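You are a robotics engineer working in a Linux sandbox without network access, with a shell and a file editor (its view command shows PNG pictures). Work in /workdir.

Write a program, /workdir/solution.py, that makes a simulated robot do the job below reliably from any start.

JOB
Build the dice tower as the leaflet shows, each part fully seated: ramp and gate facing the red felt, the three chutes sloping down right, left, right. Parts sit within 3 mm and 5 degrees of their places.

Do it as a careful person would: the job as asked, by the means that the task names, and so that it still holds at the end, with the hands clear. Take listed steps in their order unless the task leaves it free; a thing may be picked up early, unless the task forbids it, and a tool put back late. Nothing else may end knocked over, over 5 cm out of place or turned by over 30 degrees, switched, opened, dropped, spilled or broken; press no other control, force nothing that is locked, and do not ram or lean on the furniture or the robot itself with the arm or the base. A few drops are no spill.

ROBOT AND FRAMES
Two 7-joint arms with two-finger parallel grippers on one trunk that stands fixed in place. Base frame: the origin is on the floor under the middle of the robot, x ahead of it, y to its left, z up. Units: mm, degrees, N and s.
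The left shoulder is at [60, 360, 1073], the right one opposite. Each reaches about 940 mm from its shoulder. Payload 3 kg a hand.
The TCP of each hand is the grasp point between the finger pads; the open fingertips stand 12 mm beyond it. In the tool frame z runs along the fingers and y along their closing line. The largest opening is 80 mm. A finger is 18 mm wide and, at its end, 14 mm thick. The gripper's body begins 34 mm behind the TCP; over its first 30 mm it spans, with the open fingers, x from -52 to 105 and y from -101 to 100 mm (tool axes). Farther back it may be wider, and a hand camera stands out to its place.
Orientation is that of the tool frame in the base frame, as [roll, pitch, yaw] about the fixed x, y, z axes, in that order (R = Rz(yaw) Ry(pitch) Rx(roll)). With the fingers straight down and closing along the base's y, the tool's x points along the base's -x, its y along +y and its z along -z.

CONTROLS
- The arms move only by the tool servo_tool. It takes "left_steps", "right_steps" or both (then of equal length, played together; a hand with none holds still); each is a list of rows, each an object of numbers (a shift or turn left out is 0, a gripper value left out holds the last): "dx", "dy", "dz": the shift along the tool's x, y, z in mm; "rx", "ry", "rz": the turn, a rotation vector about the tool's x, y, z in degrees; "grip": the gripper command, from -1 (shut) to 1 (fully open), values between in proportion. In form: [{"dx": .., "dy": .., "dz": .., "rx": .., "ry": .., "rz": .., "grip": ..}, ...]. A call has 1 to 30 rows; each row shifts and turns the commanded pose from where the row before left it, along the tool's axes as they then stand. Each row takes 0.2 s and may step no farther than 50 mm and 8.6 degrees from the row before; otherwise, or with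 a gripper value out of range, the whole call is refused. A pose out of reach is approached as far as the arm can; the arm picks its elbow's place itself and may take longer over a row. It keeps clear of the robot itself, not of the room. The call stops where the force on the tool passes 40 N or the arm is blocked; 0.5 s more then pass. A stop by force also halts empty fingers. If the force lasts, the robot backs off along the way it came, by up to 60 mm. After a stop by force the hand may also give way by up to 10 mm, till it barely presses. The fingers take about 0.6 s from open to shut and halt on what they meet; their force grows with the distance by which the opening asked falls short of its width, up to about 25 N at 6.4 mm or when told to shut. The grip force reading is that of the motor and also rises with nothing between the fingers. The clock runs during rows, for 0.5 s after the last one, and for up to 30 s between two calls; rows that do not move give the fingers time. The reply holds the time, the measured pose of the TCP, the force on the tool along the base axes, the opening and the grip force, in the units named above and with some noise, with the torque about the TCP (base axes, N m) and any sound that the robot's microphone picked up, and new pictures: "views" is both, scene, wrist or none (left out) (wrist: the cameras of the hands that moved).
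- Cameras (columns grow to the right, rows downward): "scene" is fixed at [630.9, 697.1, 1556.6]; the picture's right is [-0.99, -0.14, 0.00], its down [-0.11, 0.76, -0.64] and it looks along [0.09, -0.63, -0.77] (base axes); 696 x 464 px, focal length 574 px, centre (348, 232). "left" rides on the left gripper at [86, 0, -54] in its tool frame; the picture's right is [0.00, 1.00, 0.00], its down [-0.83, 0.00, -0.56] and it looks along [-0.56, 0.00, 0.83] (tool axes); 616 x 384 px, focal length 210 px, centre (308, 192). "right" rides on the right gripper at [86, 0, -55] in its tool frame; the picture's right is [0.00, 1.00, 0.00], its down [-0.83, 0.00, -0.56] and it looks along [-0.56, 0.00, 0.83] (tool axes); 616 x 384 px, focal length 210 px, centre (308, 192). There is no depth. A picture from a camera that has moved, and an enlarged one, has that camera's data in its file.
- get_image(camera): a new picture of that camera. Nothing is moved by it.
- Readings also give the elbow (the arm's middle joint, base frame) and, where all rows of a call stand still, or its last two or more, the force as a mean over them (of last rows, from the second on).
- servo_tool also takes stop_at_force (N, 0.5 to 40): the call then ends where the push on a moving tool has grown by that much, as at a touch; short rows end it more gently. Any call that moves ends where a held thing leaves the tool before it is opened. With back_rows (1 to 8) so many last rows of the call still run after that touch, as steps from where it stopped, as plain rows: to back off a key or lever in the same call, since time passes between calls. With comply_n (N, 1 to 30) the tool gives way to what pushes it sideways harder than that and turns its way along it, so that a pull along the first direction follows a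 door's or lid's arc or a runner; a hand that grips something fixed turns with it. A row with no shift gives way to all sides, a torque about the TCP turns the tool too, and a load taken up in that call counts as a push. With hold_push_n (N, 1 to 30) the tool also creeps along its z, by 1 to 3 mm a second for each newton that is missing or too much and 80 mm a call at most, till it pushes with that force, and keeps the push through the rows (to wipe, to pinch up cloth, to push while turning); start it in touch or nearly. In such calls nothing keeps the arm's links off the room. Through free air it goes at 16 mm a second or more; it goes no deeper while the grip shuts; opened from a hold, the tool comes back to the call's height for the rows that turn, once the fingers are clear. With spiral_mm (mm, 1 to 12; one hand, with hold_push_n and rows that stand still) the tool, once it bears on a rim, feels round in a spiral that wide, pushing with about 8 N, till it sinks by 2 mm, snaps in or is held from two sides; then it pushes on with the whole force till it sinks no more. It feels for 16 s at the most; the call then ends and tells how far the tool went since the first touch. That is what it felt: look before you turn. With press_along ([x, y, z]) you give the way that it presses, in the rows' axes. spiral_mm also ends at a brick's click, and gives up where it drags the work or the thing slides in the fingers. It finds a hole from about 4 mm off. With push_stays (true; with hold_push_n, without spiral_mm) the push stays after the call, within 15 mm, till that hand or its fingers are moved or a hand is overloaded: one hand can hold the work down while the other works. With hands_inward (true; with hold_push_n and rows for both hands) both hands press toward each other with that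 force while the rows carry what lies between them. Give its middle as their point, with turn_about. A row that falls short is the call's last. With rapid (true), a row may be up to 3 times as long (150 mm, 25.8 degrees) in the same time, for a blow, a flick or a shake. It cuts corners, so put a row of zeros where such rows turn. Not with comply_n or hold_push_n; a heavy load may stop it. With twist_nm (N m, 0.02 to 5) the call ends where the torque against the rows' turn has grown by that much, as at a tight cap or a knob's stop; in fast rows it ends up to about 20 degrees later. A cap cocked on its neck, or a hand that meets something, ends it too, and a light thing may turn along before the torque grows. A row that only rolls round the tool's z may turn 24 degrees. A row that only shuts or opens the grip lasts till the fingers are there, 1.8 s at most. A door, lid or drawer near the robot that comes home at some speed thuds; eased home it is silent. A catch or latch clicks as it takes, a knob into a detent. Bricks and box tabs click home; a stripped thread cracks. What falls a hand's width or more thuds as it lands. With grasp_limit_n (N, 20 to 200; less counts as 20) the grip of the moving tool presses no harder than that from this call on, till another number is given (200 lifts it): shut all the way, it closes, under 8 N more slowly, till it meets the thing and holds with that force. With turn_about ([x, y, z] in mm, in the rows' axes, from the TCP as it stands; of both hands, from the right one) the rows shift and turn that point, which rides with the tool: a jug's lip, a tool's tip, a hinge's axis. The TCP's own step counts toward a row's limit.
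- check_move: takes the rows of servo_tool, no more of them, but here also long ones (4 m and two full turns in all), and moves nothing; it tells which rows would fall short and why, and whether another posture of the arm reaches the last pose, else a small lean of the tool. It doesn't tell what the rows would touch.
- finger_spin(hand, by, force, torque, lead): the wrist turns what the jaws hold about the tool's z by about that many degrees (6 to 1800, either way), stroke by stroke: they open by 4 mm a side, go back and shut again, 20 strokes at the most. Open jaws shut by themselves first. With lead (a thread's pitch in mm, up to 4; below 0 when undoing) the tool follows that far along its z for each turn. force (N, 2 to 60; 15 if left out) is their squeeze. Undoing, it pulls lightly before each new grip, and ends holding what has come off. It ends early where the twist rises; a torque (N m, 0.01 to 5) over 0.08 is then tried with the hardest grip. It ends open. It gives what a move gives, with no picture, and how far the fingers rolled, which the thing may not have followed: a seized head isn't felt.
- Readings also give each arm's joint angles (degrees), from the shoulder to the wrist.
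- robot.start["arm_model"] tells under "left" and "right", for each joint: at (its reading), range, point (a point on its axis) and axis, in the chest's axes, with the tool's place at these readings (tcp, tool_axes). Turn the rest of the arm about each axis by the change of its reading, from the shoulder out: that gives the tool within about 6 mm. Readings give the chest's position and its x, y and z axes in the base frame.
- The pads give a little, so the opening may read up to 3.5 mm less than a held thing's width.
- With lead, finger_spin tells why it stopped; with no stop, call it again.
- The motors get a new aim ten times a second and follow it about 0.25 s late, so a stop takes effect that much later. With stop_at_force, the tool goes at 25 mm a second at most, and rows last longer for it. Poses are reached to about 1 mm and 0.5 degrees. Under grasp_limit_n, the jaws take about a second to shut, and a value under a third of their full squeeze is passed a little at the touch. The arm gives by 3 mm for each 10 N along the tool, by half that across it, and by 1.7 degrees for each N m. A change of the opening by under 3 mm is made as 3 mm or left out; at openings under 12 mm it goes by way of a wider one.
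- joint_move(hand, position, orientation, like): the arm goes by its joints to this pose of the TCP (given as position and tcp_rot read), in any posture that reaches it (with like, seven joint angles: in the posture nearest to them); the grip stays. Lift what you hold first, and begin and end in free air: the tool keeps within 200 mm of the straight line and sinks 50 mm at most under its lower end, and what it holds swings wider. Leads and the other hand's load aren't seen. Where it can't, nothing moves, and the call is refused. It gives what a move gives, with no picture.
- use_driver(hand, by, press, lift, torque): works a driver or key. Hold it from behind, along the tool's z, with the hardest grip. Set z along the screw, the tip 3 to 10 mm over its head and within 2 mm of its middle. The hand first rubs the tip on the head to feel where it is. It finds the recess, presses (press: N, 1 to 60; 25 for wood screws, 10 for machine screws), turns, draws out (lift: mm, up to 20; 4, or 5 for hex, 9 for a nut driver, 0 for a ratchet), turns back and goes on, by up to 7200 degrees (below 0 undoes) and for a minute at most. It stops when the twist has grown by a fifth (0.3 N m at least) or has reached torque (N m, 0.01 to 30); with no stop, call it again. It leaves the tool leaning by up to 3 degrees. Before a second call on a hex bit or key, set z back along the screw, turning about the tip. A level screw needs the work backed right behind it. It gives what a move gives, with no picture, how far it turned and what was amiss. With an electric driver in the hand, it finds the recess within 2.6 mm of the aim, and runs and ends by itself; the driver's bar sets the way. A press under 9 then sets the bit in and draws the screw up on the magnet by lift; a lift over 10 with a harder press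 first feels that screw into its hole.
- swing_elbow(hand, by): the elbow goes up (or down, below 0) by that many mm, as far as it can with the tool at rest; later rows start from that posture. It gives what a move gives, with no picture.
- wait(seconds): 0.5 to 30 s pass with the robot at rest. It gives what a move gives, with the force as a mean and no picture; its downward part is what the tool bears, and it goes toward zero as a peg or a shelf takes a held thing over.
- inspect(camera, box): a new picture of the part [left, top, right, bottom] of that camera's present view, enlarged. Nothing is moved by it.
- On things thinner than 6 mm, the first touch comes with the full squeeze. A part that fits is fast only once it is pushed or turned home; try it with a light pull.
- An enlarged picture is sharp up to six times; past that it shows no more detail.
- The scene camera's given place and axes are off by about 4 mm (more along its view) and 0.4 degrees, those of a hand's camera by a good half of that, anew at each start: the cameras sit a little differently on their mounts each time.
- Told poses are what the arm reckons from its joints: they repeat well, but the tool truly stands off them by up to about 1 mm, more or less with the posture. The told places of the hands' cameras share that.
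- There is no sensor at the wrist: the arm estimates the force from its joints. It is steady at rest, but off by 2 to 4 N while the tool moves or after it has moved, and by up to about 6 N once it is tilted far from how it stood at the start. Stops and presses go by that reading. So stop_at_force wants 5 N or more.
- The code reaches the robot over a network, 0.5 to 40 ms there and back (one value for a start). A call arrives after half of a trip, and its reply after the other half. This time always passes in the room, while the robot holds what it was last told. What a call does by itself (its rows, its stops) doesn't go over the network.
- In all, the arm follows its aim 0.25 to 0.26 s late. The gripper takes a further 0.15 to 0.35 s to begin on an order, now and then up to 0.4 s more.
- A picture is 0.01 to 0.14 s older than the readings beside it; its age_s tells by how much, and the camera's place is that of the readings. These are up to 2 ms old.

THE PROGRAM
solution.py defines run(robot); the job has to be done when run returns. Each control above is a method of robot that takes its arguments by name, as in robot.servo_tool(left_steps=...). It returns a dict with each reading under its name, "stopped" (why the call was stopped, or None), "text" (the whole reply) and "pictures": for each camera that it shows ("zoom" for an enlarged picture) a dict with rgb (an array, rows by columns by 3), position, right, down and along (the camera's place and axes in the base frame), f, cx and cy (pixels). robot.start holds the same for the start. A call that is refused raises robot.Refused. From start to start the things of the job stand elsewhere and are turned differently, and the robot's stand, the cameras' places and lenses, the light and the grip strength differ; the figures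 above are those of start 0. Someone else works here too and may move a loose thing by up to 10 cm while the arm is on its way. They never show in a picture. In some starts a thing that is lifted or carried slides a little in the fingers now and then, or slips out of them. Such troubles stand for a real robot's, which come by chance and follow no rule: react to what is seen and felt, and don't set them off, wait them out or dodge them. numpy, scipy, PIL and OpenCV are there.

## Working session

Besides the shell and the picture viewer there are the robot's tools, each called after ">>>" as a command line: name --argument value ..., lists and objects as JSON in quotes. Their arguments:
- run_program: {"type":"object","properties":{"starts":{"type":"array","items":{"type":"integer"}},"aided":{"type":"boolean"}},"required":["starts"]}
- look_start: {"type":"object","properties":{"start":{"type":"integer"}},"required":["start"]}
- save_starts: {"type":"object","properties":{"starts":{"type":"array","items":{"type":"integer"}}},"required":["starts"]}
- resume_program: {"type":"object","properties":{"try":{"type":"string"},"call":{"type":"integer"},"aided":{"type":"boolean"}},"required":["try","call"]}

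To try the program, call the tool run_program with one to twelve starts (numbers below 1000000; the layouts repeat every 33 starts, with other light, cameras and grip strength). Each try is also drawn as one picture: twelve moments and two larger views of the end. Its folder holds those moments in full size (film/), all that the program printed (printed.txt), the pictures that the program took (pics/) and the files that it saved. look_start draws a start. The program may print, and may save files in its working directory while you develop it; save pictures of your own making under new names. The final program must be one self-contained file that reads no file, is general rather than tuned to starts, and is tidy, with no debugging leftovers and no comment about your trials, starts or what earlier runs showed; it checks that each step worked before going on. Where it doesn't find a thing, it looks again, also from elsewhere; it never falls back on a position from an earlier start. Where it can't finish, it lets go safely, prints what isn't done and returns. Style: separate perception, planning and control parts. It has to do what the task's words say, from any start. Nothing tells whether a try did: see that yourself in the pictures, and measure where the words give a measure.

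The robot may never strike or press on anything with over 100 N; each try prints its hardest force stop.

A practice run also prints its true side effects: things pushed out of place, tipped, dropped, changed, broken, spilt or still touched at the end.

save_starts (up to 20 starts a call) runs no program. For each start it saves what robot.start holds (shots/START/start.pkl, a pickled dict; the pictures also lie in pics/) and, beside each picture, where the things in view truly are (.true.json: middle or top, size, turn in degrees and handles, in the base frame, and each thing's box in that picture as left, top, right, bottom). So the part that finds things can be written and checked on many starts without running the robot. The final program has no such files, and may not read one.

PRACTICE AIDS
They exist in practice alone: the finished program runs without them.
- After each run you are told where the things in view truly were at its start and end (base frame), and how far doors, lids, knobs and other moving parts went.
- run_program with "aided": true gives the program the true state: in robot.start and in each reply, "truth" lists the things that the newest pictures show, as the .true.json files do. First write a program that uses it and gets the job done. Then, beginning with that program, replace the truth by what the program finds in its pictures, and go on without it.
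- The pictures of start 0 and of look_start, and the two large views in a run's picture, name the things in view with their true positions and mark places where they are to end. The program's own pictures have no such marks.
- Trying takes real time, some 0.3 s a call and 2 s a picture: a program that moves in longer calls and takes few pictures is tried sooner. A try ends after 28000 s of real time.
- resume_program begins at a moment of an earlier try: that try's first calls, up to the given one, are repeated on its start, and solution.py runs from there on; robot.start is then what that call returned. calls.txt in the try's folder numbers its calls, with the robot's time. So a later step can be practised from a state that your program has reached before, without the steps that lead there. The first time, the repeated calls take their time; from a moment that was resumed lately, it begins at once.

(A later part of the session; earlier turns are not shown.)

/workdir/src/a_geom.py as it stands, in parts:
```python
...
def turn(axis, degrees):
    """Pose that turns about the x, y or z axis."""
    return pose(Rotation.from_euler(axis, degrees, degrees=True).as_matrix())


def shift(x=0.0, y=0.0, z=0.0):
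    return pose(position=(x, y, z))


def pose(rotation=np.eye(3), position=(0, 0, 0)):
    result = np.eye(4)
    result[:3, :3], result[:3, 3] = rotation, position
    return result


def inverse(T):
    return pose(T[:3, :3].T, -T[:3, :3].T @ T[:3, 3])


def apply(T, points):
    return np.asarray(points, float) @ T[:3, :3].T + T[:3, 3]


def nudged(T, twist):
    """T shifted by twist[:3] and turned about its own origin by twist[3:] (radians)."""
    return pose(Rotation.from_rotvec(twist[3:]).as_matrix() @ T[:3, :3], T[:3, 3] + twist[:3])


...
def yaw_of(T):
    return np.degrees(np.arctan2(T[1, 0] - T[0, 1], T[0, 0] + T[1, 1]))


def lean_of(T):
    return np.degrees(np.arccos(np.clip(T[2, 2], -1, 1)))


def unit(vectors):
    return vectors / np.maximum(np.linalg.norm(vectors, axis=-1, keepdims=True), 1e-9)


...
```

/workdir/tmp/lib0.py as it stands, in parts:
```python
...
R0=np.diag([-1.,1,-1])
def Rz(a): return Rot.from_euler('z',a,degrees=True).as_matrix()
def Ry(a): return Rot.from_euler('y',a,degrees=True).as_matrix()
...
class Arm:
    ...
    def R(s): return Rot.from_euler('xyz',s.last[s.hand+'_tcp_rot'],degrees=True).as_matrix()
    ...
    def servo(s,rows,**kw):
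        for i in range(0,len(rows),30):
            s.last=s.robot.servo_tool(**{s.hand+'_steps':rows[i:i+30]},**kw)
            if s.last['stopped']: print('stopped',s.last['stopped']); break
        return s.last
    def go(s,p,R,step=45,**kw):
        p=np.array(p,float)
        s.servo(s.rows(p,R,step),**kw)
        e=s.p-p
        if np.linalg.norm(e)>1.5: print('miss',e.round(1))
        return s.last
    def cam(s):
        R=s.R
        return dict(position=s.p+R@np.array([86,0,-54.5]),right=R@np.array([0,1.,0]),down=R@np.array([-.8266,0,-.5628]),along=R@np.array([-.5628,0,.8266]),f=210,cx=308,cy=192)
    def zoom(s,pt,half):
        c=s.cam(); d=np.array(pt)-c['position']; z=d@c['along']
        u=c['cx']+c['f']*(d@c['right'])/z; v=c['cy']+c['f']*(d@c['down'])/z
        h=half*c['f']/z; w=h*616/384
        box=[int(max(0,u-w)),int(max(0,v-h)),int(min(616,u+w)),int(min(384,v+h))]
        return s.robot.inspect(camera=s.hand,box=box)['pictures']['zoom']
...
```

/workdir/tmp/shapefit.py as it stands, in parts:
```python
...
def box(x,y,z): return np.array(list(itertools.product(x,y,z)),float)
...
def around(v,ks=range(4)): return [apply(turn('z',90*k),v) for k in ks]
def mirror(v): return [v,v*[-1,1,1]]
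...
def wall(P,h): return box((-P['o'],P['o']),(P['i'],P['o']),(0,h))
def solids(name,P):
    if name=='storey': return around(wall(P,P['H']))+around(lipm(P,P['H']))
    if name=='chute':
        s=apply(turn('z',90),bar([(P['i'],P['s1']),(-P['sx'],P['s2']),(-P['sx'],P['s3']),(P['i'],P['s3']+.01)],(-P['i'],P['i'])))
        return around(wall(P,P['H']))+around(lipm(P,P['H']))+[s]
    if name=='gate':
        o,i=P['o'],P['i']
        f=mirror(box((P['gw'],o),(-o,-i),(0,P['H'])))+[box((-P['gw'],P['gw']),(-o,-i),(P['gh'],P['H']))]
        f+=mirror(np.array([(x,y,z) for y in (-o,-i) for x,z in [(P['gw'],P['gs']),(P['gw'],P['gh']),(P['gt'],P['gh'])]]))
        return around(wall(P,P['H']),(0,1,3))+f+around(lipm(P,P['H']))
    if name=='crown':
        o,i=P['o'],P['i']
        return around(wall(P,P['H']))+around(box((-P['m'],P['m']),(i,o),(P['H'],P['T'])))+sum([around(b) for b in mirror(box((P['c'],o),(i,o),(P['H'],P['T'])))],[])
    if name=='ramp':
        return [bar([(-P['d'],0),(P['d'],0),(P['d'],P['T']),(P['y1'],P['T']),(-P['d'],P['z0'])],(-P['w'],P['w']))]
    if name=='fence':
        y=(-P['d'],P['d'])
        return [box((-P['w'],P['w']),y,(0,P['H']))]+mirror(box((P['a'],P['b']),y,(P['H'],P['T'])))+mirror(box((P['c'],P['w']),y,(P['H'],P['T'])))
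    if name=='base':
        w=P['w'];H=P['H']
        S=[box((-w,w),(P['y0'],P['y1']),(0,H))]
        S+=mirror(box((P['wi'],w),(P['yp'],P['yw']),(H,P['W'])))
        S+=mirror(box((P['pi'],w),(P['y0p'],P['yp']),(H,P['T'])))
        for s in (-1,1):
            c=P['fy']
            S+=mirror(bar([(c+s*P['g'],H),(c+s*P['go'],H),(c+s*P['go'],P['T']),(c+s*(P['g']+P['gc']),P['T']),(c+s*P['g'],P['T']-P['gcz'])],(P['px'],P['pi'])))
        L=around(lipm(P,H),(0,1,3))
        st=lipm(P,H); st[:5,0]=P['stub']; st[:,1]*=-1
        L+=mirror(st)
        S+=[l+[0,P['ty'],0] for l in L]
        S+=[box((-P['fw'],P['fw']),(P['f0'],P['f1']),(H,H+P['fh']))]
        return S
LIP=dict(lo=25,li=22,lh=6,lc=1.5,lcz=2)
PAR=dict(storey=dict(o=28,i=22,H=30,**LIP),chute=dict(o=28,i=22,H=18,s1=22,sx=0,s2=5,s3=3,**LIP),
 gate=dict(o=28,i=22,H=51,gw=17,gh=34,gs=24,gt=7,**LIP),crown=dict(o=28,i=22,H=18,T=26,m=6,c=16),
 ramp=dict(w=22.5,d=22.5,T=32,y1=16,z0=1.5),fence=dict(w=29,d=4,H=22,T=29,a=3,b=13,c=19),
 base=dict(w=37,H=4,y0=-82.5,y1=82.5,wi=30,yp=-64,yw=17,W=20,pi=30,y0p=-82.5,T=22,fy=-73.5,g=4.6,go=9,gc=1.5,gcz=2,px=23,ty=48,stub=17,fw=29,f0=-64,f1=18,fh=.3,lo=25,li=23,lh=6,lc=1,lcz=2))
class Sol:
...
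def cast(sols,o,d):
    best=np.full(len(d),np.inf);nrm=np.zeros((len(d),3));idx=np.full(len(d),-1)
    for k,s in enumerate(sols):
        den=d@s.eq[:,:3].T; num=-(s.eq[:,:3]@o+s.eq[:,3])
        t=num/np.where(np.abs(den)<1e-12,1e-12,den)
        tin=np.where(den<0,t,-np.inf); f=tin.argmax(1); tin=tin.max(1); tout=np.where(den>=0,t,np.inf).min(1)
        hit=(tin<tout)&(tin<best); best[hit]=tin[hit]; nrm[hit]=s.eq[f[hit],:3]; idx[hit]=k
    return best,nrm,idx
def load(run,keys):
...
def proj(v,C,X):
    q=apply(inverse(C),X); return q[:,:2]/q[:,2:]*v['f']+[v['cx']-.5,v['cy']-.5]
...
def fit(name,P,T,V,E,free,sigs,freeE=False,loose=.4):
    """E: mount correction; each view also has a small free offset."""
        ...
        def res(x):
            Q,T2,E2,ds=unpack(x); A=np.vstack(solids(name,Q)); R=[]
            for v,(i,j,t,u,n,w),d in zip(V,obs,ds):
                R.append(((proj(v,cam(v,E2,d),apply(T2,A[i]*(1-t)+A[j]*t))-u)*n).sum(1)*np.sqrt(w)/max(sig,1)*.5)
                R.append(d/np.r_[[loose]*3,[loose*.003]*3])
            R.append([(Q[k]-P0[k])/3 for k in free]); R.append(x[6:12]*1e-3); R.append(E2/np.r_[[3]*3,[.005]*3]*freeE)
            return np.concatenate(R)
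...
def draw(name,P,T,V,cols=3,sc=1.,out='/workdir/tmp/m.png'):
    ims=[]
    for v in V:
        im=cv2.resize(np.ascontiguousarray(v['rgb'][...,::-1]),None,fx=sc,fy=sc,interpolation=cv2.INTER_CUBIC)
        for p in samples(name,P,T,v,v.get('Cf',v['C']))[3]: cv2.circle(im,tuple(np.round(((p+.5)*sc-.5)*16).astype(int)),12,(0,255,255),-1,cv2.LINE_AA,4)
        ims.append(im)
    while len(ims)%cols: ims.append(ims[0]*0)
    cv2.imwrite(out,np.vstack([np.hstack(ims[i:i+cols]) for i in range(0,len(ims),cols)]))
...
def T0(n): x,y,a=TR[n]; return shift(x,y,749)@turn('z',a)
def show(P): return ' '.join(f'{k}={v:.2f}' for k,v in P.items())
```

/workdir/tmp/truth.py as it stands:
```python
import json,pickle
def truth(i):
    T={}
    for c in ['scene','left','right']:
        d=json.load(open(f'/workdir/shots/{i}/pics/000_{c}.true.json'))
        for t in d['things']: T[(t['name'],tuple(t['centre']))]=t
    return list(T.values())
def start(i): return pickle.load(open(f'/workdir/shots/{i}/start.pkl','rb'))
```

View /workdir/tmp/m.png

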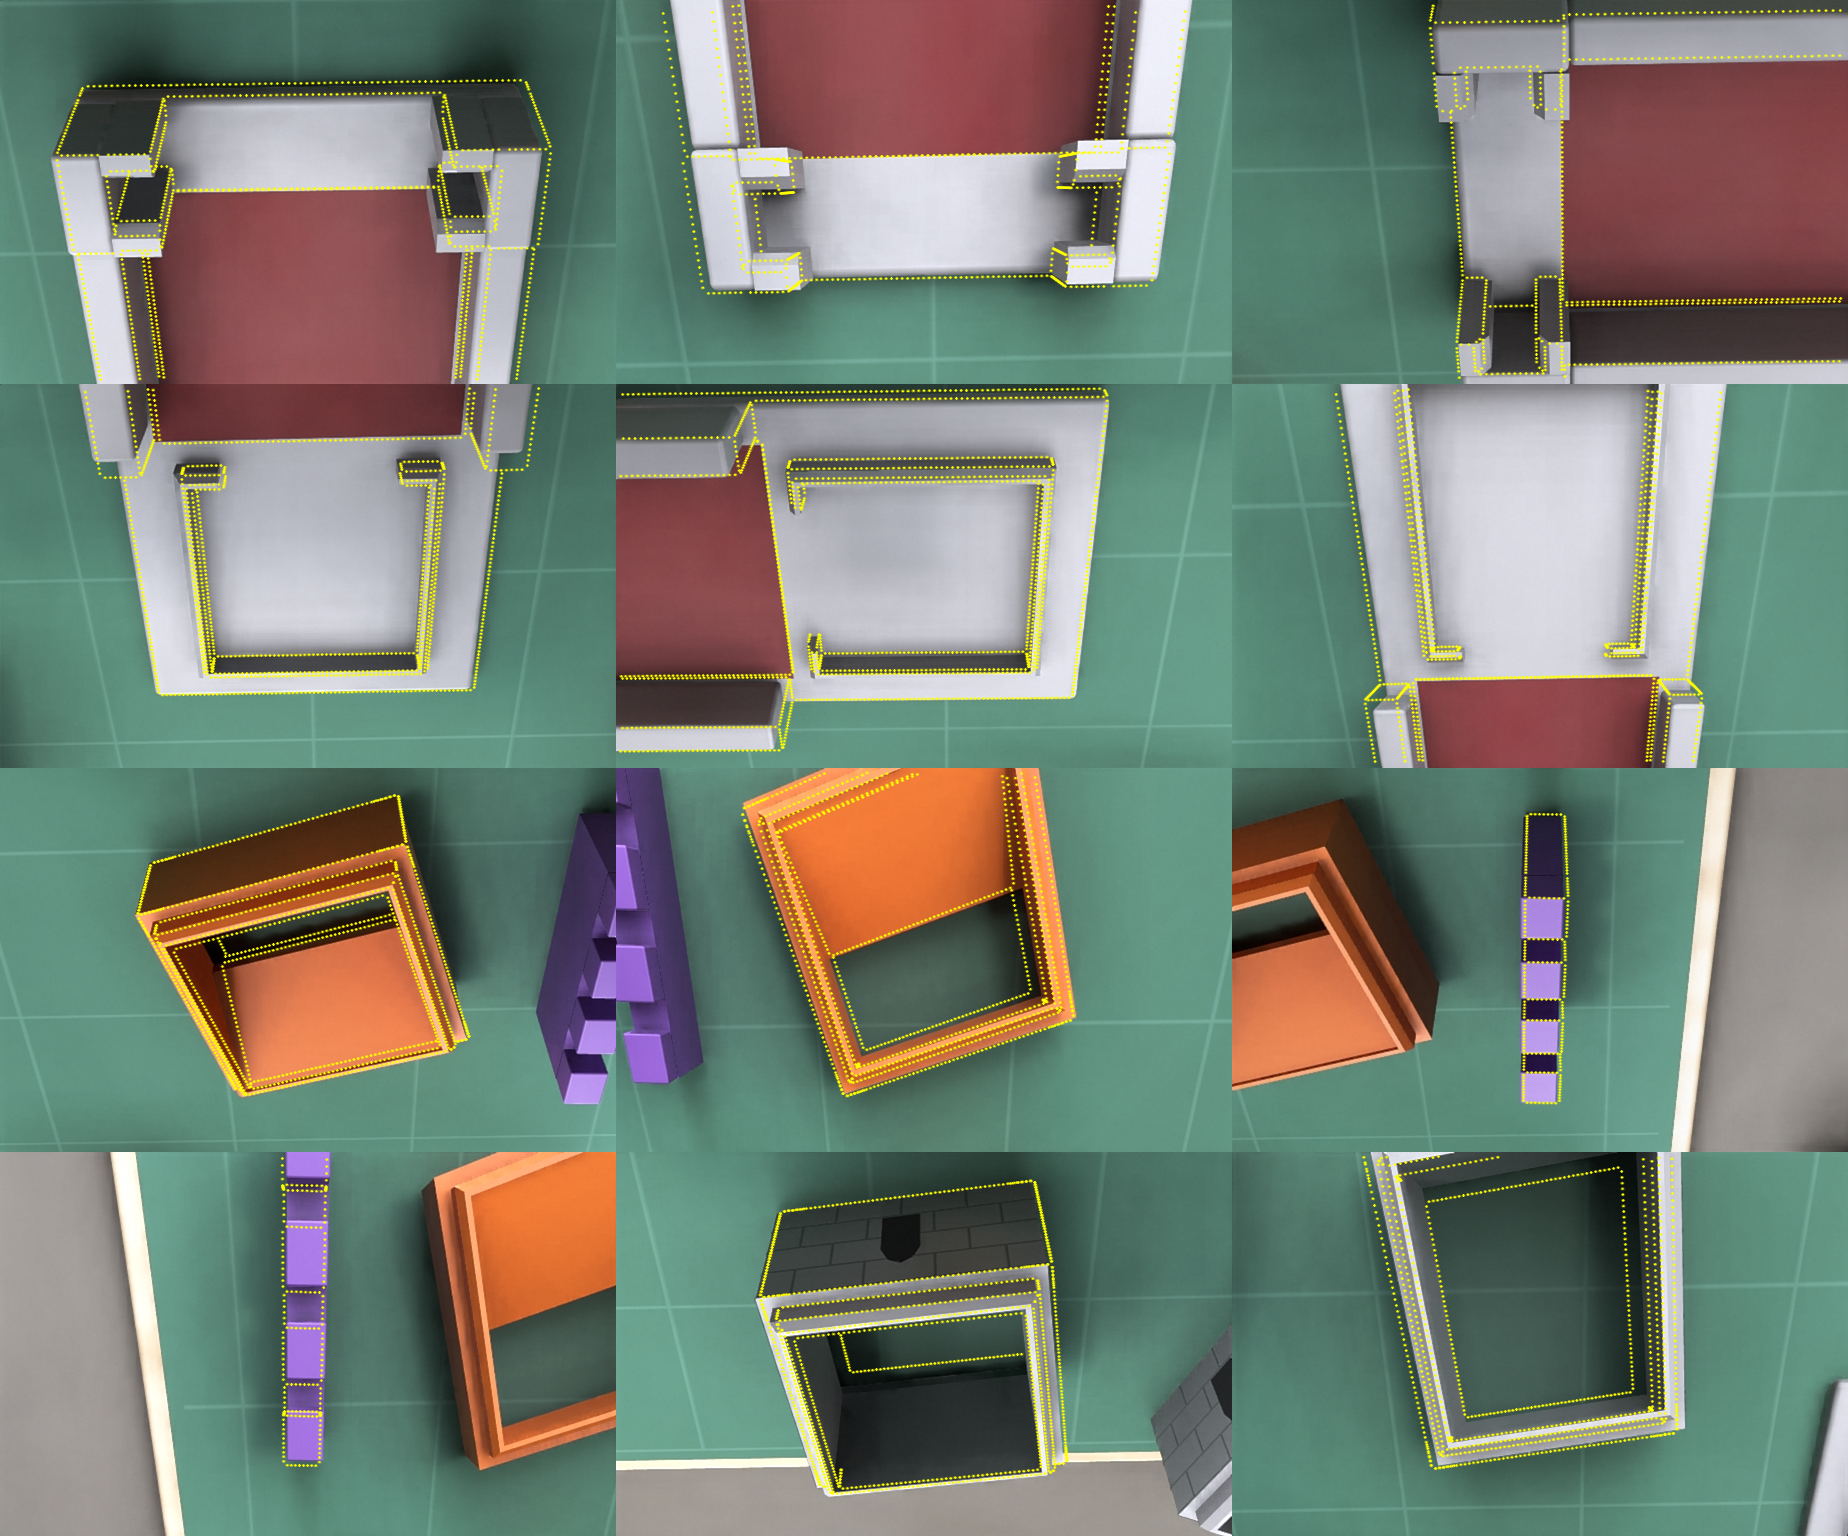

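```bash
cd /workdir/tmp; python3 - <<'E'
s=open('shapefit.py').read()
s=s.replace("def solids(name,P):","""def walls(P,h,ks=range(4)):
    o,i,k,r=P['o'],P['i'],P['sk'],P['rz']
    return around(box((-o,o),(i,o),(r,h)),ks)+around(box((-o,o),(k,o),(0,r)),ks)
def solids(name,P):
    if 'i' in P and 'li' in P: P=dict(P,li=P['i'])""")
s=s.replace("around(wall(P,P['H']))","walls(P,P['H'])").replace("around(wall(P,P['H']),(0,1,3))","walls(P,P['H'],(0,1,3))")
s=s.replace("f=mirror(box((P['gw'],o),(-o,-i),(0,P['H'])))+","f=mirror(box((P['gw'],o),(-o,-i),(P['rz'],P['H'])))+mirror(box((P['gw'],o),(-o,-P['sk']),(0,P['rz'])))+")
s=s.replace("i=22,H","i=23,sk=26,rz=6.5,H").replace("s1=22,sx=0,s2=5,s3=3","s1=22,sx=0,s2=8,s3=6.5").replace("LIP=dict(lo=25,li=22,lh=6,lc=1.5,lcz=2)","LIP=dict(lo=25.5,li=23,lh=6,lc=1.3,lcz=3)")
s=s.replace("g=4.6,go=9,gc=1.5,gcz=2,px=23,ty=48,stub=17","g=4.4,go=9,gc=1.5,gcz=2,px=22,ty=48,stub=17").replace("lo=25,li=23,lh=6,lc=1,lcz=2","lo=25.5,li=23,lh=6,lc=1.3,lcz=3").replace("yw=17","yw=16")
open('shapefit.py','w').write(s)
E
cat > f2.py <<'E'
from shapefit import *
E=pickle.load(open('E.pkl','rb')); R={}
ims=[]
for n,tags in (('base',['slot','lip']),('chute',['chute']),('fence',['fence']),('storey',['storey']),('crown',['crown']),('gate',['gate'])):
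    V=load('006',tags); P=PAR[n];T=T0(n)
    if n=='crown': E=np.zeros(6)
    P,T,E=fit(n,P,T,V,E,[],[8,5,4,3],n in('base','crown'))
    free=[k for k in P if not(k=='li' and n!='base') and k!='fh']
    P,T,E=fit(n,P,T,V,E,free,[4,3,3,2,2,1.5,1,1],n in('base','crown'))
    print(n,show(P),T[:3,3].round(2),round(yaw_of(T),2),round(lean_of(T),2),E[:3].round(2),np.degrees(E[3:]).round(2), np.std([v['d'][:3] for v in V],axis=0).round(2))
    R[n]=(P,T,V)
    V=[V[k] for k in dict(base=(4,1,8),chute=(1,4),fence=(1,),storey=(4,),crown=(0,1),gate=(0,3,4))[n]]
    draw(n,P,T,V,len(V)); im=cv2.imread('m.png'); ims+=np.hsplit(im,len(V))
cv2.imwrite('m.png',np.vstack([np.hstack(ims[i:i+3]) for i in range(0,12,3)]))
pickle.dump(R,open('R.pkl','wb'))
E
time python3 f2.py
```

```text
base w=36.96 H=3.74 y0=-82.16 y1=82.72 wi=29.63 yp=-63.20 yw=14.25 W=18.59 pi=29.60 y0p=-81.87 T=20.70 fy=-72.74 g=4.34 go=9.60 gc=1.63 gcz=1.87 px=22.05 ty=47.66 stub=16.97 fw=29.10 f0=-64.10 f1=17.42 fh=0.30 lo=25.10 li=23.04 lh=6.49 lc=0.99 lcz=2.36 [714.89  71.15 749.2 ] -88.9 0.24 [ 0.49  0.13 -0.12] [ 0.05 -0.05 -0.02] [0.15 0.18 0.13]
chute o=28.15 i=22.94 sk=26.44 rz=6.20 H=17.97 s1=23.11 sx=1.13 s2=8.93 s3=8.70 lo=25.38 li=23.00 lh=6.02 lc=1.27 lcz=1.88 [686.57 243.5  748.59] -162.51 0.07 [ 0.49  0.13 -0.12] [ 0.05 -0.05 -0.02] [0.15 0.16 0.22]
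fence w=29.04 d=4.00 H=20.97 T=27.86 a=3.09 b=12.97 c=19.13 [684.41 303.39 749.52] 179.08 0.03 [ 0.49  0.13 -0.12] [ 0.05 -0.05 -0.02] [0.19 0.15 0.14]
storey o=28.11 i=22.90 sk=26.46 rz=6.36 H=30.02 lo=25.36 li=23.00 lh=6.08 lc=1.28 lcz=1.88 [813.56 182.82 748.6 ] -81.95 0.03 [ 0.49  0.13 -0.12] [ 0.05 -0.05 -0.02] [0.17 0.14 0.16]
crown o=29.15 i=23.90 sk=27.66 rz=6.46 H=18.72 T=26.96 m=6.12 c=16.79 [716.16 -75.53 746.18] 112.49 0.14 [ 0.56 -1.4  -0.1 ] [ 0.08  0.21 -0.06] [0.31 0.29 0.28]
gate o=28.72 i=24.03 sk=26.07 rz=4.66 H=51.49 gw=17.56 gh=34.37 gs=25.55 gt=7.67 lo=26.09 li=23.00 lh=5.58 lc=1.92 lcz=2.46 [817.76 -40.38 747.68] -93.81 0.62 [ 0.56 -1.4  -0.1 ] [ 0.08  0.21 -0.06] [0.23 0.35 0.54]
real	0m22.814s
user	0m29.786s
sys	0m0.602s
```

View /workdir/tmp/m.png

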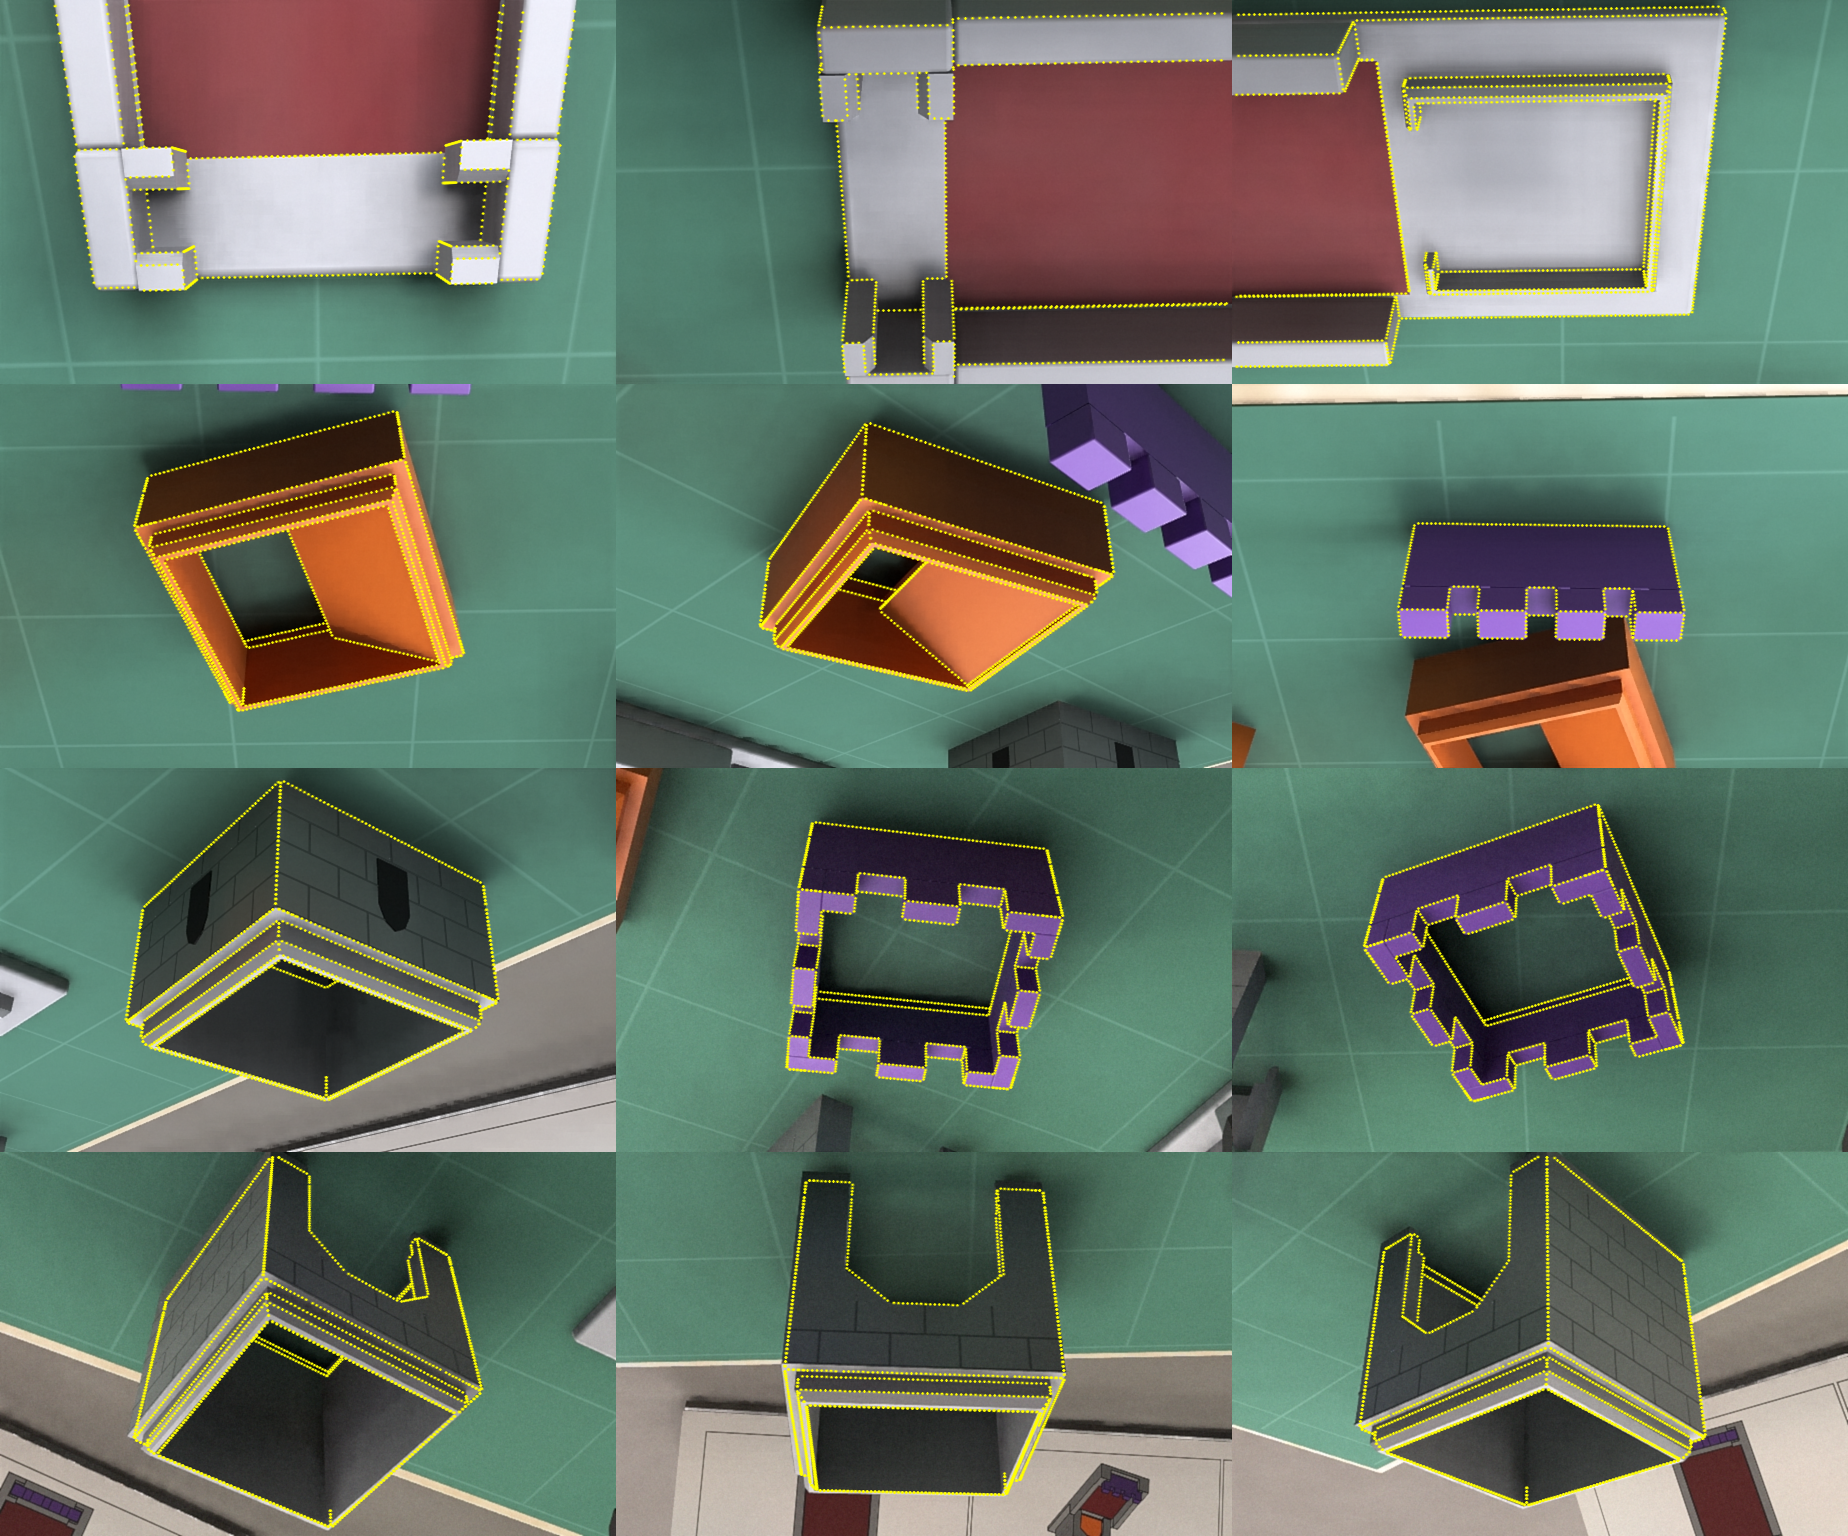

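```bash
cd /workdir/tmp; python3 - <<'E'
s=open('shapefit.py').read()
s=s.replace("S=[box((-w,w),(P['y0'],P['y1']),(0,H))]","S=[box((-P['ws'],P['ws']),(P['y0'],P['y1']),(P['zb'],P['Hs'])),box((-w+3,w-3),(P['y0']+3,P['y1']-3),(1,H))]")
s=s.replace("base=dict(w=37,H=4,","base=dict(ws=36.8,zb=.3,Hs=4.7,Tj=21.5,w=37,H=5,")
s=s.replace("(c+s*P['go'],P['T']),(c+s*(P['g']+P['gc']),P['T']),(c+s*P['g'],P['T']-P['gcz'])","(c+s*P['go'],P['Tj']),(c+s*(P['g']+P['gc']),P['Tj']),(c+s*P['g'],P['Tj']-P['gcz'])")
s=s.replace("R.append(E2/np.r_[[3]*3,[.005]*3]*freeE)","R.append(E2/np.r_[[8]*3,[.01]*3]*freeE)")
open('shapefit.py','w').write(s)
E
cat > f3.py <<'E'
from shapefit import *
R=pickle.load(open('R.pkl','rb'));E=pickle.load(open('E.pkl','rb'))
def rep(n,P,T,E,V): print(n,show(P),T[:3,3].round(2),round(yaw_of(T),2),round(lean_of(T),2),E[:3].round(2),np.degrees(E[3:]).round(2), np.std([v['d'][:3] for v in V],axis=0).round(2))
V=load('006',['slot','lip']); P=dict(PAR['base'],**R['base'][0]); P.update(H=4.6,Hs=4.3,W=19.2,T=21.2,Tj=21.5,lh=6); T=shift(0,0,-.6)@R['base'][1]
P,T,E=fit('base',P,T,V,E,[k for k in P if k not in('zb','fh','y1')],[3,2,2,1.5,1,1,1],True); rep('base',P,T,E,V)
draw('base',P,T,[V[k] for k in (0,6,3,7,9,13)])
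E=np.zeros(6)
for n in ('crown','gate'):
    V=load('006',[n]); P=dict(PAR[n]);P.update(lo=25.3,lc=1.25,lcz=1.9,sk=26.4,rz=6.3); T=T0(n)
    P,T,E=fit(n,P,T,V,E,[],[14,12,10,8,6,5,4,3,2],n=='crown',1)
    P,T,E=fit(n,P,T,V,E,[k for k in P if k not in('o','li')],[3,2,2,1.5,1,1],n=='crown'); rep(n,P,T,E,V)
E
time python3 f3.py
```

```text
base ws=36.92 zb=0.30 Hs=3.57 Tj=21.47 w=36.94 H=4.30 y0=-82.07 y1=82.72 wi=29.58 yp=-63.10 yw=14.37 W=18.93 pi=29.55 y0p=-82.03 T=20.89 fy=-72.62 g=4.34 go=9.57 gc=1.60 gcz=2.09 px=21.98 ty=47.73 stub=16.91 fw=28.98 f0=-64.04 f1=17.60 fh=0.30 lo=24.82 li=22.97 lh=6.10 lc=0.76 lcz=2.77 [714.83  71.12 748.87] -88.9 0.05 [0.46 0.2  0.2 ] [ 0.09 -0.04 -0.01] [0.11 0.16 0.05]
crown o=28.00 i=22.95 sk=26.55 rz=6.21 H=17.98 T=25.88 m=5.88 c=16.12 lo=25.30 lc=1.25 lcz=1.90 [716.16 -74.85 749.31] 112.42 0.14 [1.08 1.43 6.34] [0.08 0.22 0.03] [0.1  0.11 0.12]
gate o=28.00 i=22.77 sk=26.30 rz=6.24 H=50.91 gw=16.99 gh=35.34 gs=24.33 gt=7.03 lo=25.26 li=23.00 lh=6.05 lc=1.28 lcz=1.88 [817.37 -41.03 749.82] -94.73 0.09 [1.08 1.43 6.34] [0.08 0.22 0.03] [0.21 0.19 0.3 ]
real	0m15.168s
user	0m19.269s
sys	0m0.213s
```

```bash
cd /workdir; cat tmp/lib0.py > solution.py; cat >> solution.py <<'E'
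def run(robot):
    L=Arm(robot,'left');Rr=Arm(robot,'right')
    Rr.go([450,-400,1080],R0)
    n=[0]
    def snap(tag,c,half):
        Rr.last=L.last
        z=Rr.zoom(c,half); n[0]+=1
        z=dict(z); z['tcp']=L.p; z['R']=L.R; z['w']=L.last['left_grip_width']
        pickle.dump(z,open(f'v_{n[0]:03d}_{tag}.pkl','wb'))
    L.go([600,250,950],R0)
    Rr.go([600,-100,1060],Rz(90)@Ry(-56)@R0)
    print(Rr.cam())
    L.last=Rr.last
    for yaw in (0,-90,-180):
        L.go([600,250,950],Rz(yaw)@R0)
        snap('big',[600,250,1070],170)
        snap('small',[600,250,985],75)
    L.go([600,250,950],Rz(-90)@R0)
    L.servo([dict(grip=0.4),{},{},{}])
    print(L.last['text'])
    snap('small',[600,250,965],45)
    L.go([600,250,950],Rz(-90)@Ry(-70)@R0)
    snap('under',[600,250,950],120)
    print(robot.get_image(camera='left')['text'])
    r=robot.check_move(left_steps=[dict(dx=600.)]); print(r)
    r=robot.check_move(left_steps=[dict(dz=-20.)]); print(r)
E
```

```text
(no output)
```

>>> run_program --starts '[3]'

```text
start 3: the program ran to its end; ended at 20 s after 20 calls; force stops 0; side effects: none; picture: runs/007_start3/film.png
truly, at the start (base frame, mm): dice tower base middle [715.0, 72.0, 760.0], turned -89.0 degrees; dice ramp middle [574.0, 225.0, 765.0], turned -117.0 degrees; gatehouse middle [818.0, -41.0, 777.0], turned -95.0 degrees; dice chute middle [686.0, 244.0, 761.0], turned -162.0 degrees; tower storey middle [813.0, 184.0, 767.0], turned -82.0 degrees; dice chute middle [728.0, -172.0, 761.0], turned 8.0 degrees; tower storey middle [841.0, 281.0, 767.0], turned -115.0 degrees; dice chute middle [565.0, -11.0, 761.0], turned -144.0 degrees; tower crown middle [716.0, -75.0, 762.0], turned 112.0 degrees; dice fence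 middle [684.0, 304.0, 763.0], turned 179.0 degrees; dice tower work board middle [717.0, 72.0, 744.0], turned -89.0 degrees
truly, at the end (base frame, mm): dice tower base middle [715.0, 72.0, 760.0], turned -89.0 degrees; dice ramp middle [574.0, 225.0, 765.0], turned -117.0 degrees; gatehouse middle [818.0, -41.0, 777.0], turned -95.0 degrees; dice chute middle [686.0, 244.0, 761.0], turned -162.0 degrees; tower storey middle [813.0, 184.0, 767.0], turned -82.0 degrees; dice chute middle [728.0, -172.0, 761.0], turned 8.0 degrees; tower storey middle [841.0, 281.0, 767.0], turned -115.0 degrees; dice chute middle [565.0, -11.0, 761.0], turned -144.0 degrees; tower crown middle [716.0, -75.0, 762.0], turned 112.0 degrees; dice fence middle [684.0, 304.0, 763.0], turned 179.0 degrees; dice tower work board middle [717.0, 72.0, 744.0], turned -89.0 degrees
miss [ 0.2  0.5 -1.8]
{'position': array([ 600.52583221, -192.84367308, 1017.54163643]), 'right': array([-9.99993908e-01, -3.49065142e-03, -1.66533454e-16]), 'down': array([ 9.10418933e-06, -2.60814753e-03,  1.00000230e+00]), 'along': array([-0.00349066,  0.99999621,  0.00260816]), 'f': 210, 'cx': 308, 'cy': 192}
t: 17.8
left_position: [600.3, 249.8, 950.4]
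left_tcp_rot: [179.8, 0.2, 90.3]
left_force: [0.2, -1.1, 0.1]
left_mean force: [0.17, -1.07, 0.11]
left_moment: [0.1, 0.21, -0.14]
left_grip_width: 56.0
left_grasp_force: 0.2
left_joint angles: [-2.6, 9.7, 14.3, 125.7, -3.2, 44.6, -75.9]
left_elbow: [193.2, 345.9, 1371.1]
right_position: [600.1, -99.3, 1058.1]
right_tcp_rot: [179.8, 56.0, -90.1]
right_force: [3.5, -0.6, -0.2]
right_mean force: [3.49, -0.56, -0.16]
right_moment: [0.08, 0.23, 0.38]
right_grip_width: 79.9
right_grasp_force: 0.0
right_joint angles: [45.0, 8.5, -33.0, 120.1, 71.5, 64.0, -118.6]
right_elbow: [173.1, -310.2, 1375.0]
left joints allow a turn about the tool's z of: [170.0, -200.0]
chest position: [0.1, -0.1, 1073.0]
chest axes: [[1.0, 0.0, 0.0], [0.0, 1.0, 0.0], [0.0, 0.0, 1.0]]
taken
{'stopped': None, 'text': 'left hand would fall short: row 1 (row 1: joint 2 at its end (1 is at the shoulder); short by 114.0 mm and 0.0 degrees; no clear posture reaches the last pose from here)', 'left hand would fall short': 'row 1 (row 1: joint 2 at its end (1 is at the shoulder); short by 114.0 mm and 0.0 degrees; no clear posture reaches the last pose from here)', 'pictures': {}}
{'stopped': None, 'text': 'every row is in reach', 'every row is in reach': '', 'pictures': {}}
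```

```bash
cd /workdir/tmp; cat > g.py <<'E'
from shapefit import *
V=load('007',['big','small','under']); ims=[]
for v in V:
    T=pose(v['R'],v['tcp']); C=v['C']@nudged(np.eye(4),np.r_[1.08,1.43,6.34,np.radians([.08,.22,.03])])
    im=np.ascontiguousarray(v['rgb'][::-1,::-1,::-1]).copy()
    a=np.abs(T[:3,:3].T@C[:3,2]).argmax(); ax=[k for k in range(3) if k!=a]
    st=50 if v['tag']!='small' else 20
    for k in range(2):
        for s in range(-300,300,st):
            X=np.zeros((2,3)); X[:,ax[k]]=s; X[:,ax[1-k]]=[-300,200]
            if a==2: X[:,2]=-40; X[:,ax[1-k]]=[-200,200]
            u=[615,383]-proj(v,C,apply(T,X)); cv2.line(im,tuple(u[0].astype(int)),tuple(u[1].astype(int)),(0,0,255) if s==0 else (0,200,0),1)
    cv2.putText(im,f"{'xyz'[ax[0]]}{'xyz'[ax[1]]} {st} {v['id']}",(3,14),0,.5,(0,255,255),1); ims.append(im)
im=cv2.imread(sorted(glob.glob('/workdir/runs/007*/pics/*left.png'))[-1]); ims.append(im)
cv2.imwrite('m.png',np.vstack([np.hstack(ims[i:i+3]) for i in range(0,9,3)]))
E
python3 g.py
```

```text
(no output)
```

View /workdir/tmp/m.png

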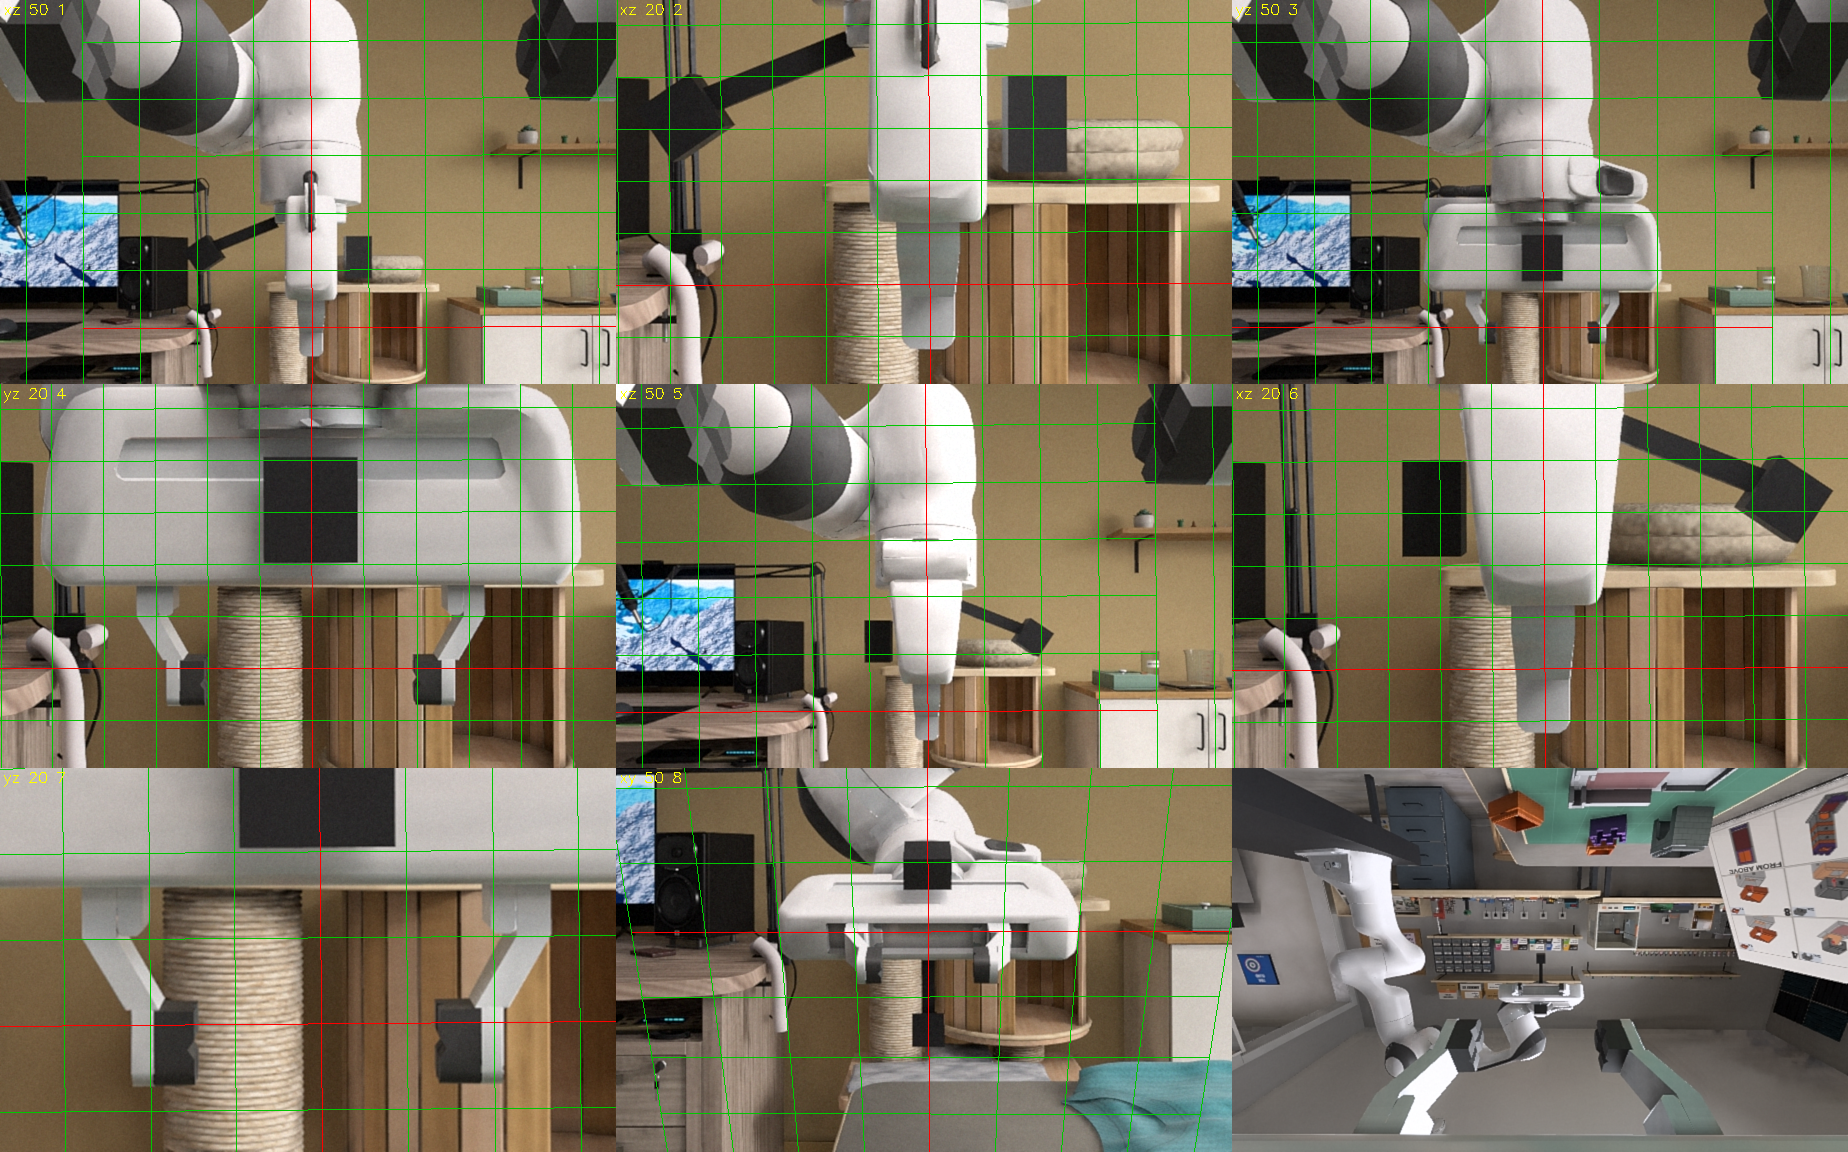

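```bash
cd /workdir/tmp; cat > col.py <<'E'
from shapefit import *
from truth import *
NAME={'dice tower base':'base','dice ramp':'ramp','gatehouse':'gate','dice chute':'chute','tower storey':'storey','tower crown':'crown','dice fence':'fence'}
PAR['base']['H']=4.3
SO={n:[Sol(x) for x in solids(n,PAR[n])] for n in PAR}
out={}
for i in range(33):
    s=start(i);T=truth(i)
    bd=[t for t in T if 'board' in t['name']]
    if not bd: continue
    B=shift(*bd[0]['centre'][:2],749)@turn('z',bd[0]['yaw'])
    for c in ('left','right'):
        v=s['pictures'][c]; C=pose(np.c_[v['right'],v['down'],v['along']],v['position'])
        uu,vv=np.meshgrid(np.arange(616),np.arange(384)); d=unit(np.stack([(uu+.5-308)/210,(vv+.5-192)/210,uu*0+1],-1).reshape(-1,3))@C[:3,:3].T
        o=C[:3,3]; g=apply(inverse(B),o+d*((745-o[2])/d[:,2:3]))
        lab=np.zeros(len(d),int); best=np.full(len(d),np.inf)
        lab[(abs(g[:,0])<260)&(abs(g[:,1])<145)]=1
        lab[((abs(g[:,0])>290)|(abs(g[:,1])>172))&(abs(g[:,0])<320)&(g[:,1]>-200)&(g[:,1]<200)]=2
        for t in T:
            if t['name'] not in NAME: continue
            n=NAME[t['name']]; P=shift(*t['centre'][:2],t['foot_top_z'][0])@turn('z',t['yaw'])
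            m=np.where(np.linalg.norm(np.cross(d,np.array(t['centre'])-o),axis=1)<(95 if n=='base' else 52))[0]
            lab[m[lab[m]<3]]=0
            if t['tilt']>0: continue
            tt,nr,idx=cast(SO[n],apply(inverse(P),o),d[m]@P[:3,:3]); h=tt<best[m]; best[m[h]]=tt[h]
            k=dict(base=3,gate=3,storey=3,ramp=5,chute=5,crown=6,fence=6)[n]
            lab[m[h]]=np.where((n=='base')&(idx[h]==len(SO[n])-1),7,np.where((k==3)&(nr[h,2]<.5),4,k))
        lab=lab.reshape(384,616); lab[250:]=0
        for k in range(1,8):
            m=cv2.erode((lab==k).astype(np.uint8),np.ones((4,4)))>0
            out[i,c,k]=cv2.GaussianBlur(v['rgb'],(0,0),.7)[m].astype(float)
pickle.dump(out,open('col.pkl','wb'))
cols={1:(0,200,0),2:(0,255,255),3:(255,255,255),4:(255,200,0),5:(0,140,255),6:(255,0,200),7:(0,0,255)}
ims=[]
for mode in range(4):
    im=np.zeros((600,600,3),np.uint8)
    for (i,c,k),p in out.items():
        if not len(p): continue
        p=p[np.random.randint(len(p),size=min(len(p),120))]
        L=np.log(p+12); 
        if mode>=2: L=L-np.median(np.log(out[i,c,1]+12),0)+np.log(np.array([80,140,115])+12)
        a=L[:,0]-L[:,1]; b=L[:,2]-L[:,1]
        x,y=(300+a*250,300-b*250) if mode%2==0 else (300+(a-b)*500,600-(L.mean(1)-2.8)*200)
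        ok=(x>0)&(x<599)&(y>0)&(y<599); im[y[ok].astype(int),x[ok].astype(int)]=cols[k]
    im[:,300]=80; im[300]=80; ims.append(im)
cv2.imwrite('m.png',np.vstack([np.hstack(ims[:2]),np.hstack(ims[2:])]))
E
python3 col.py
```

```text
(no output)
```

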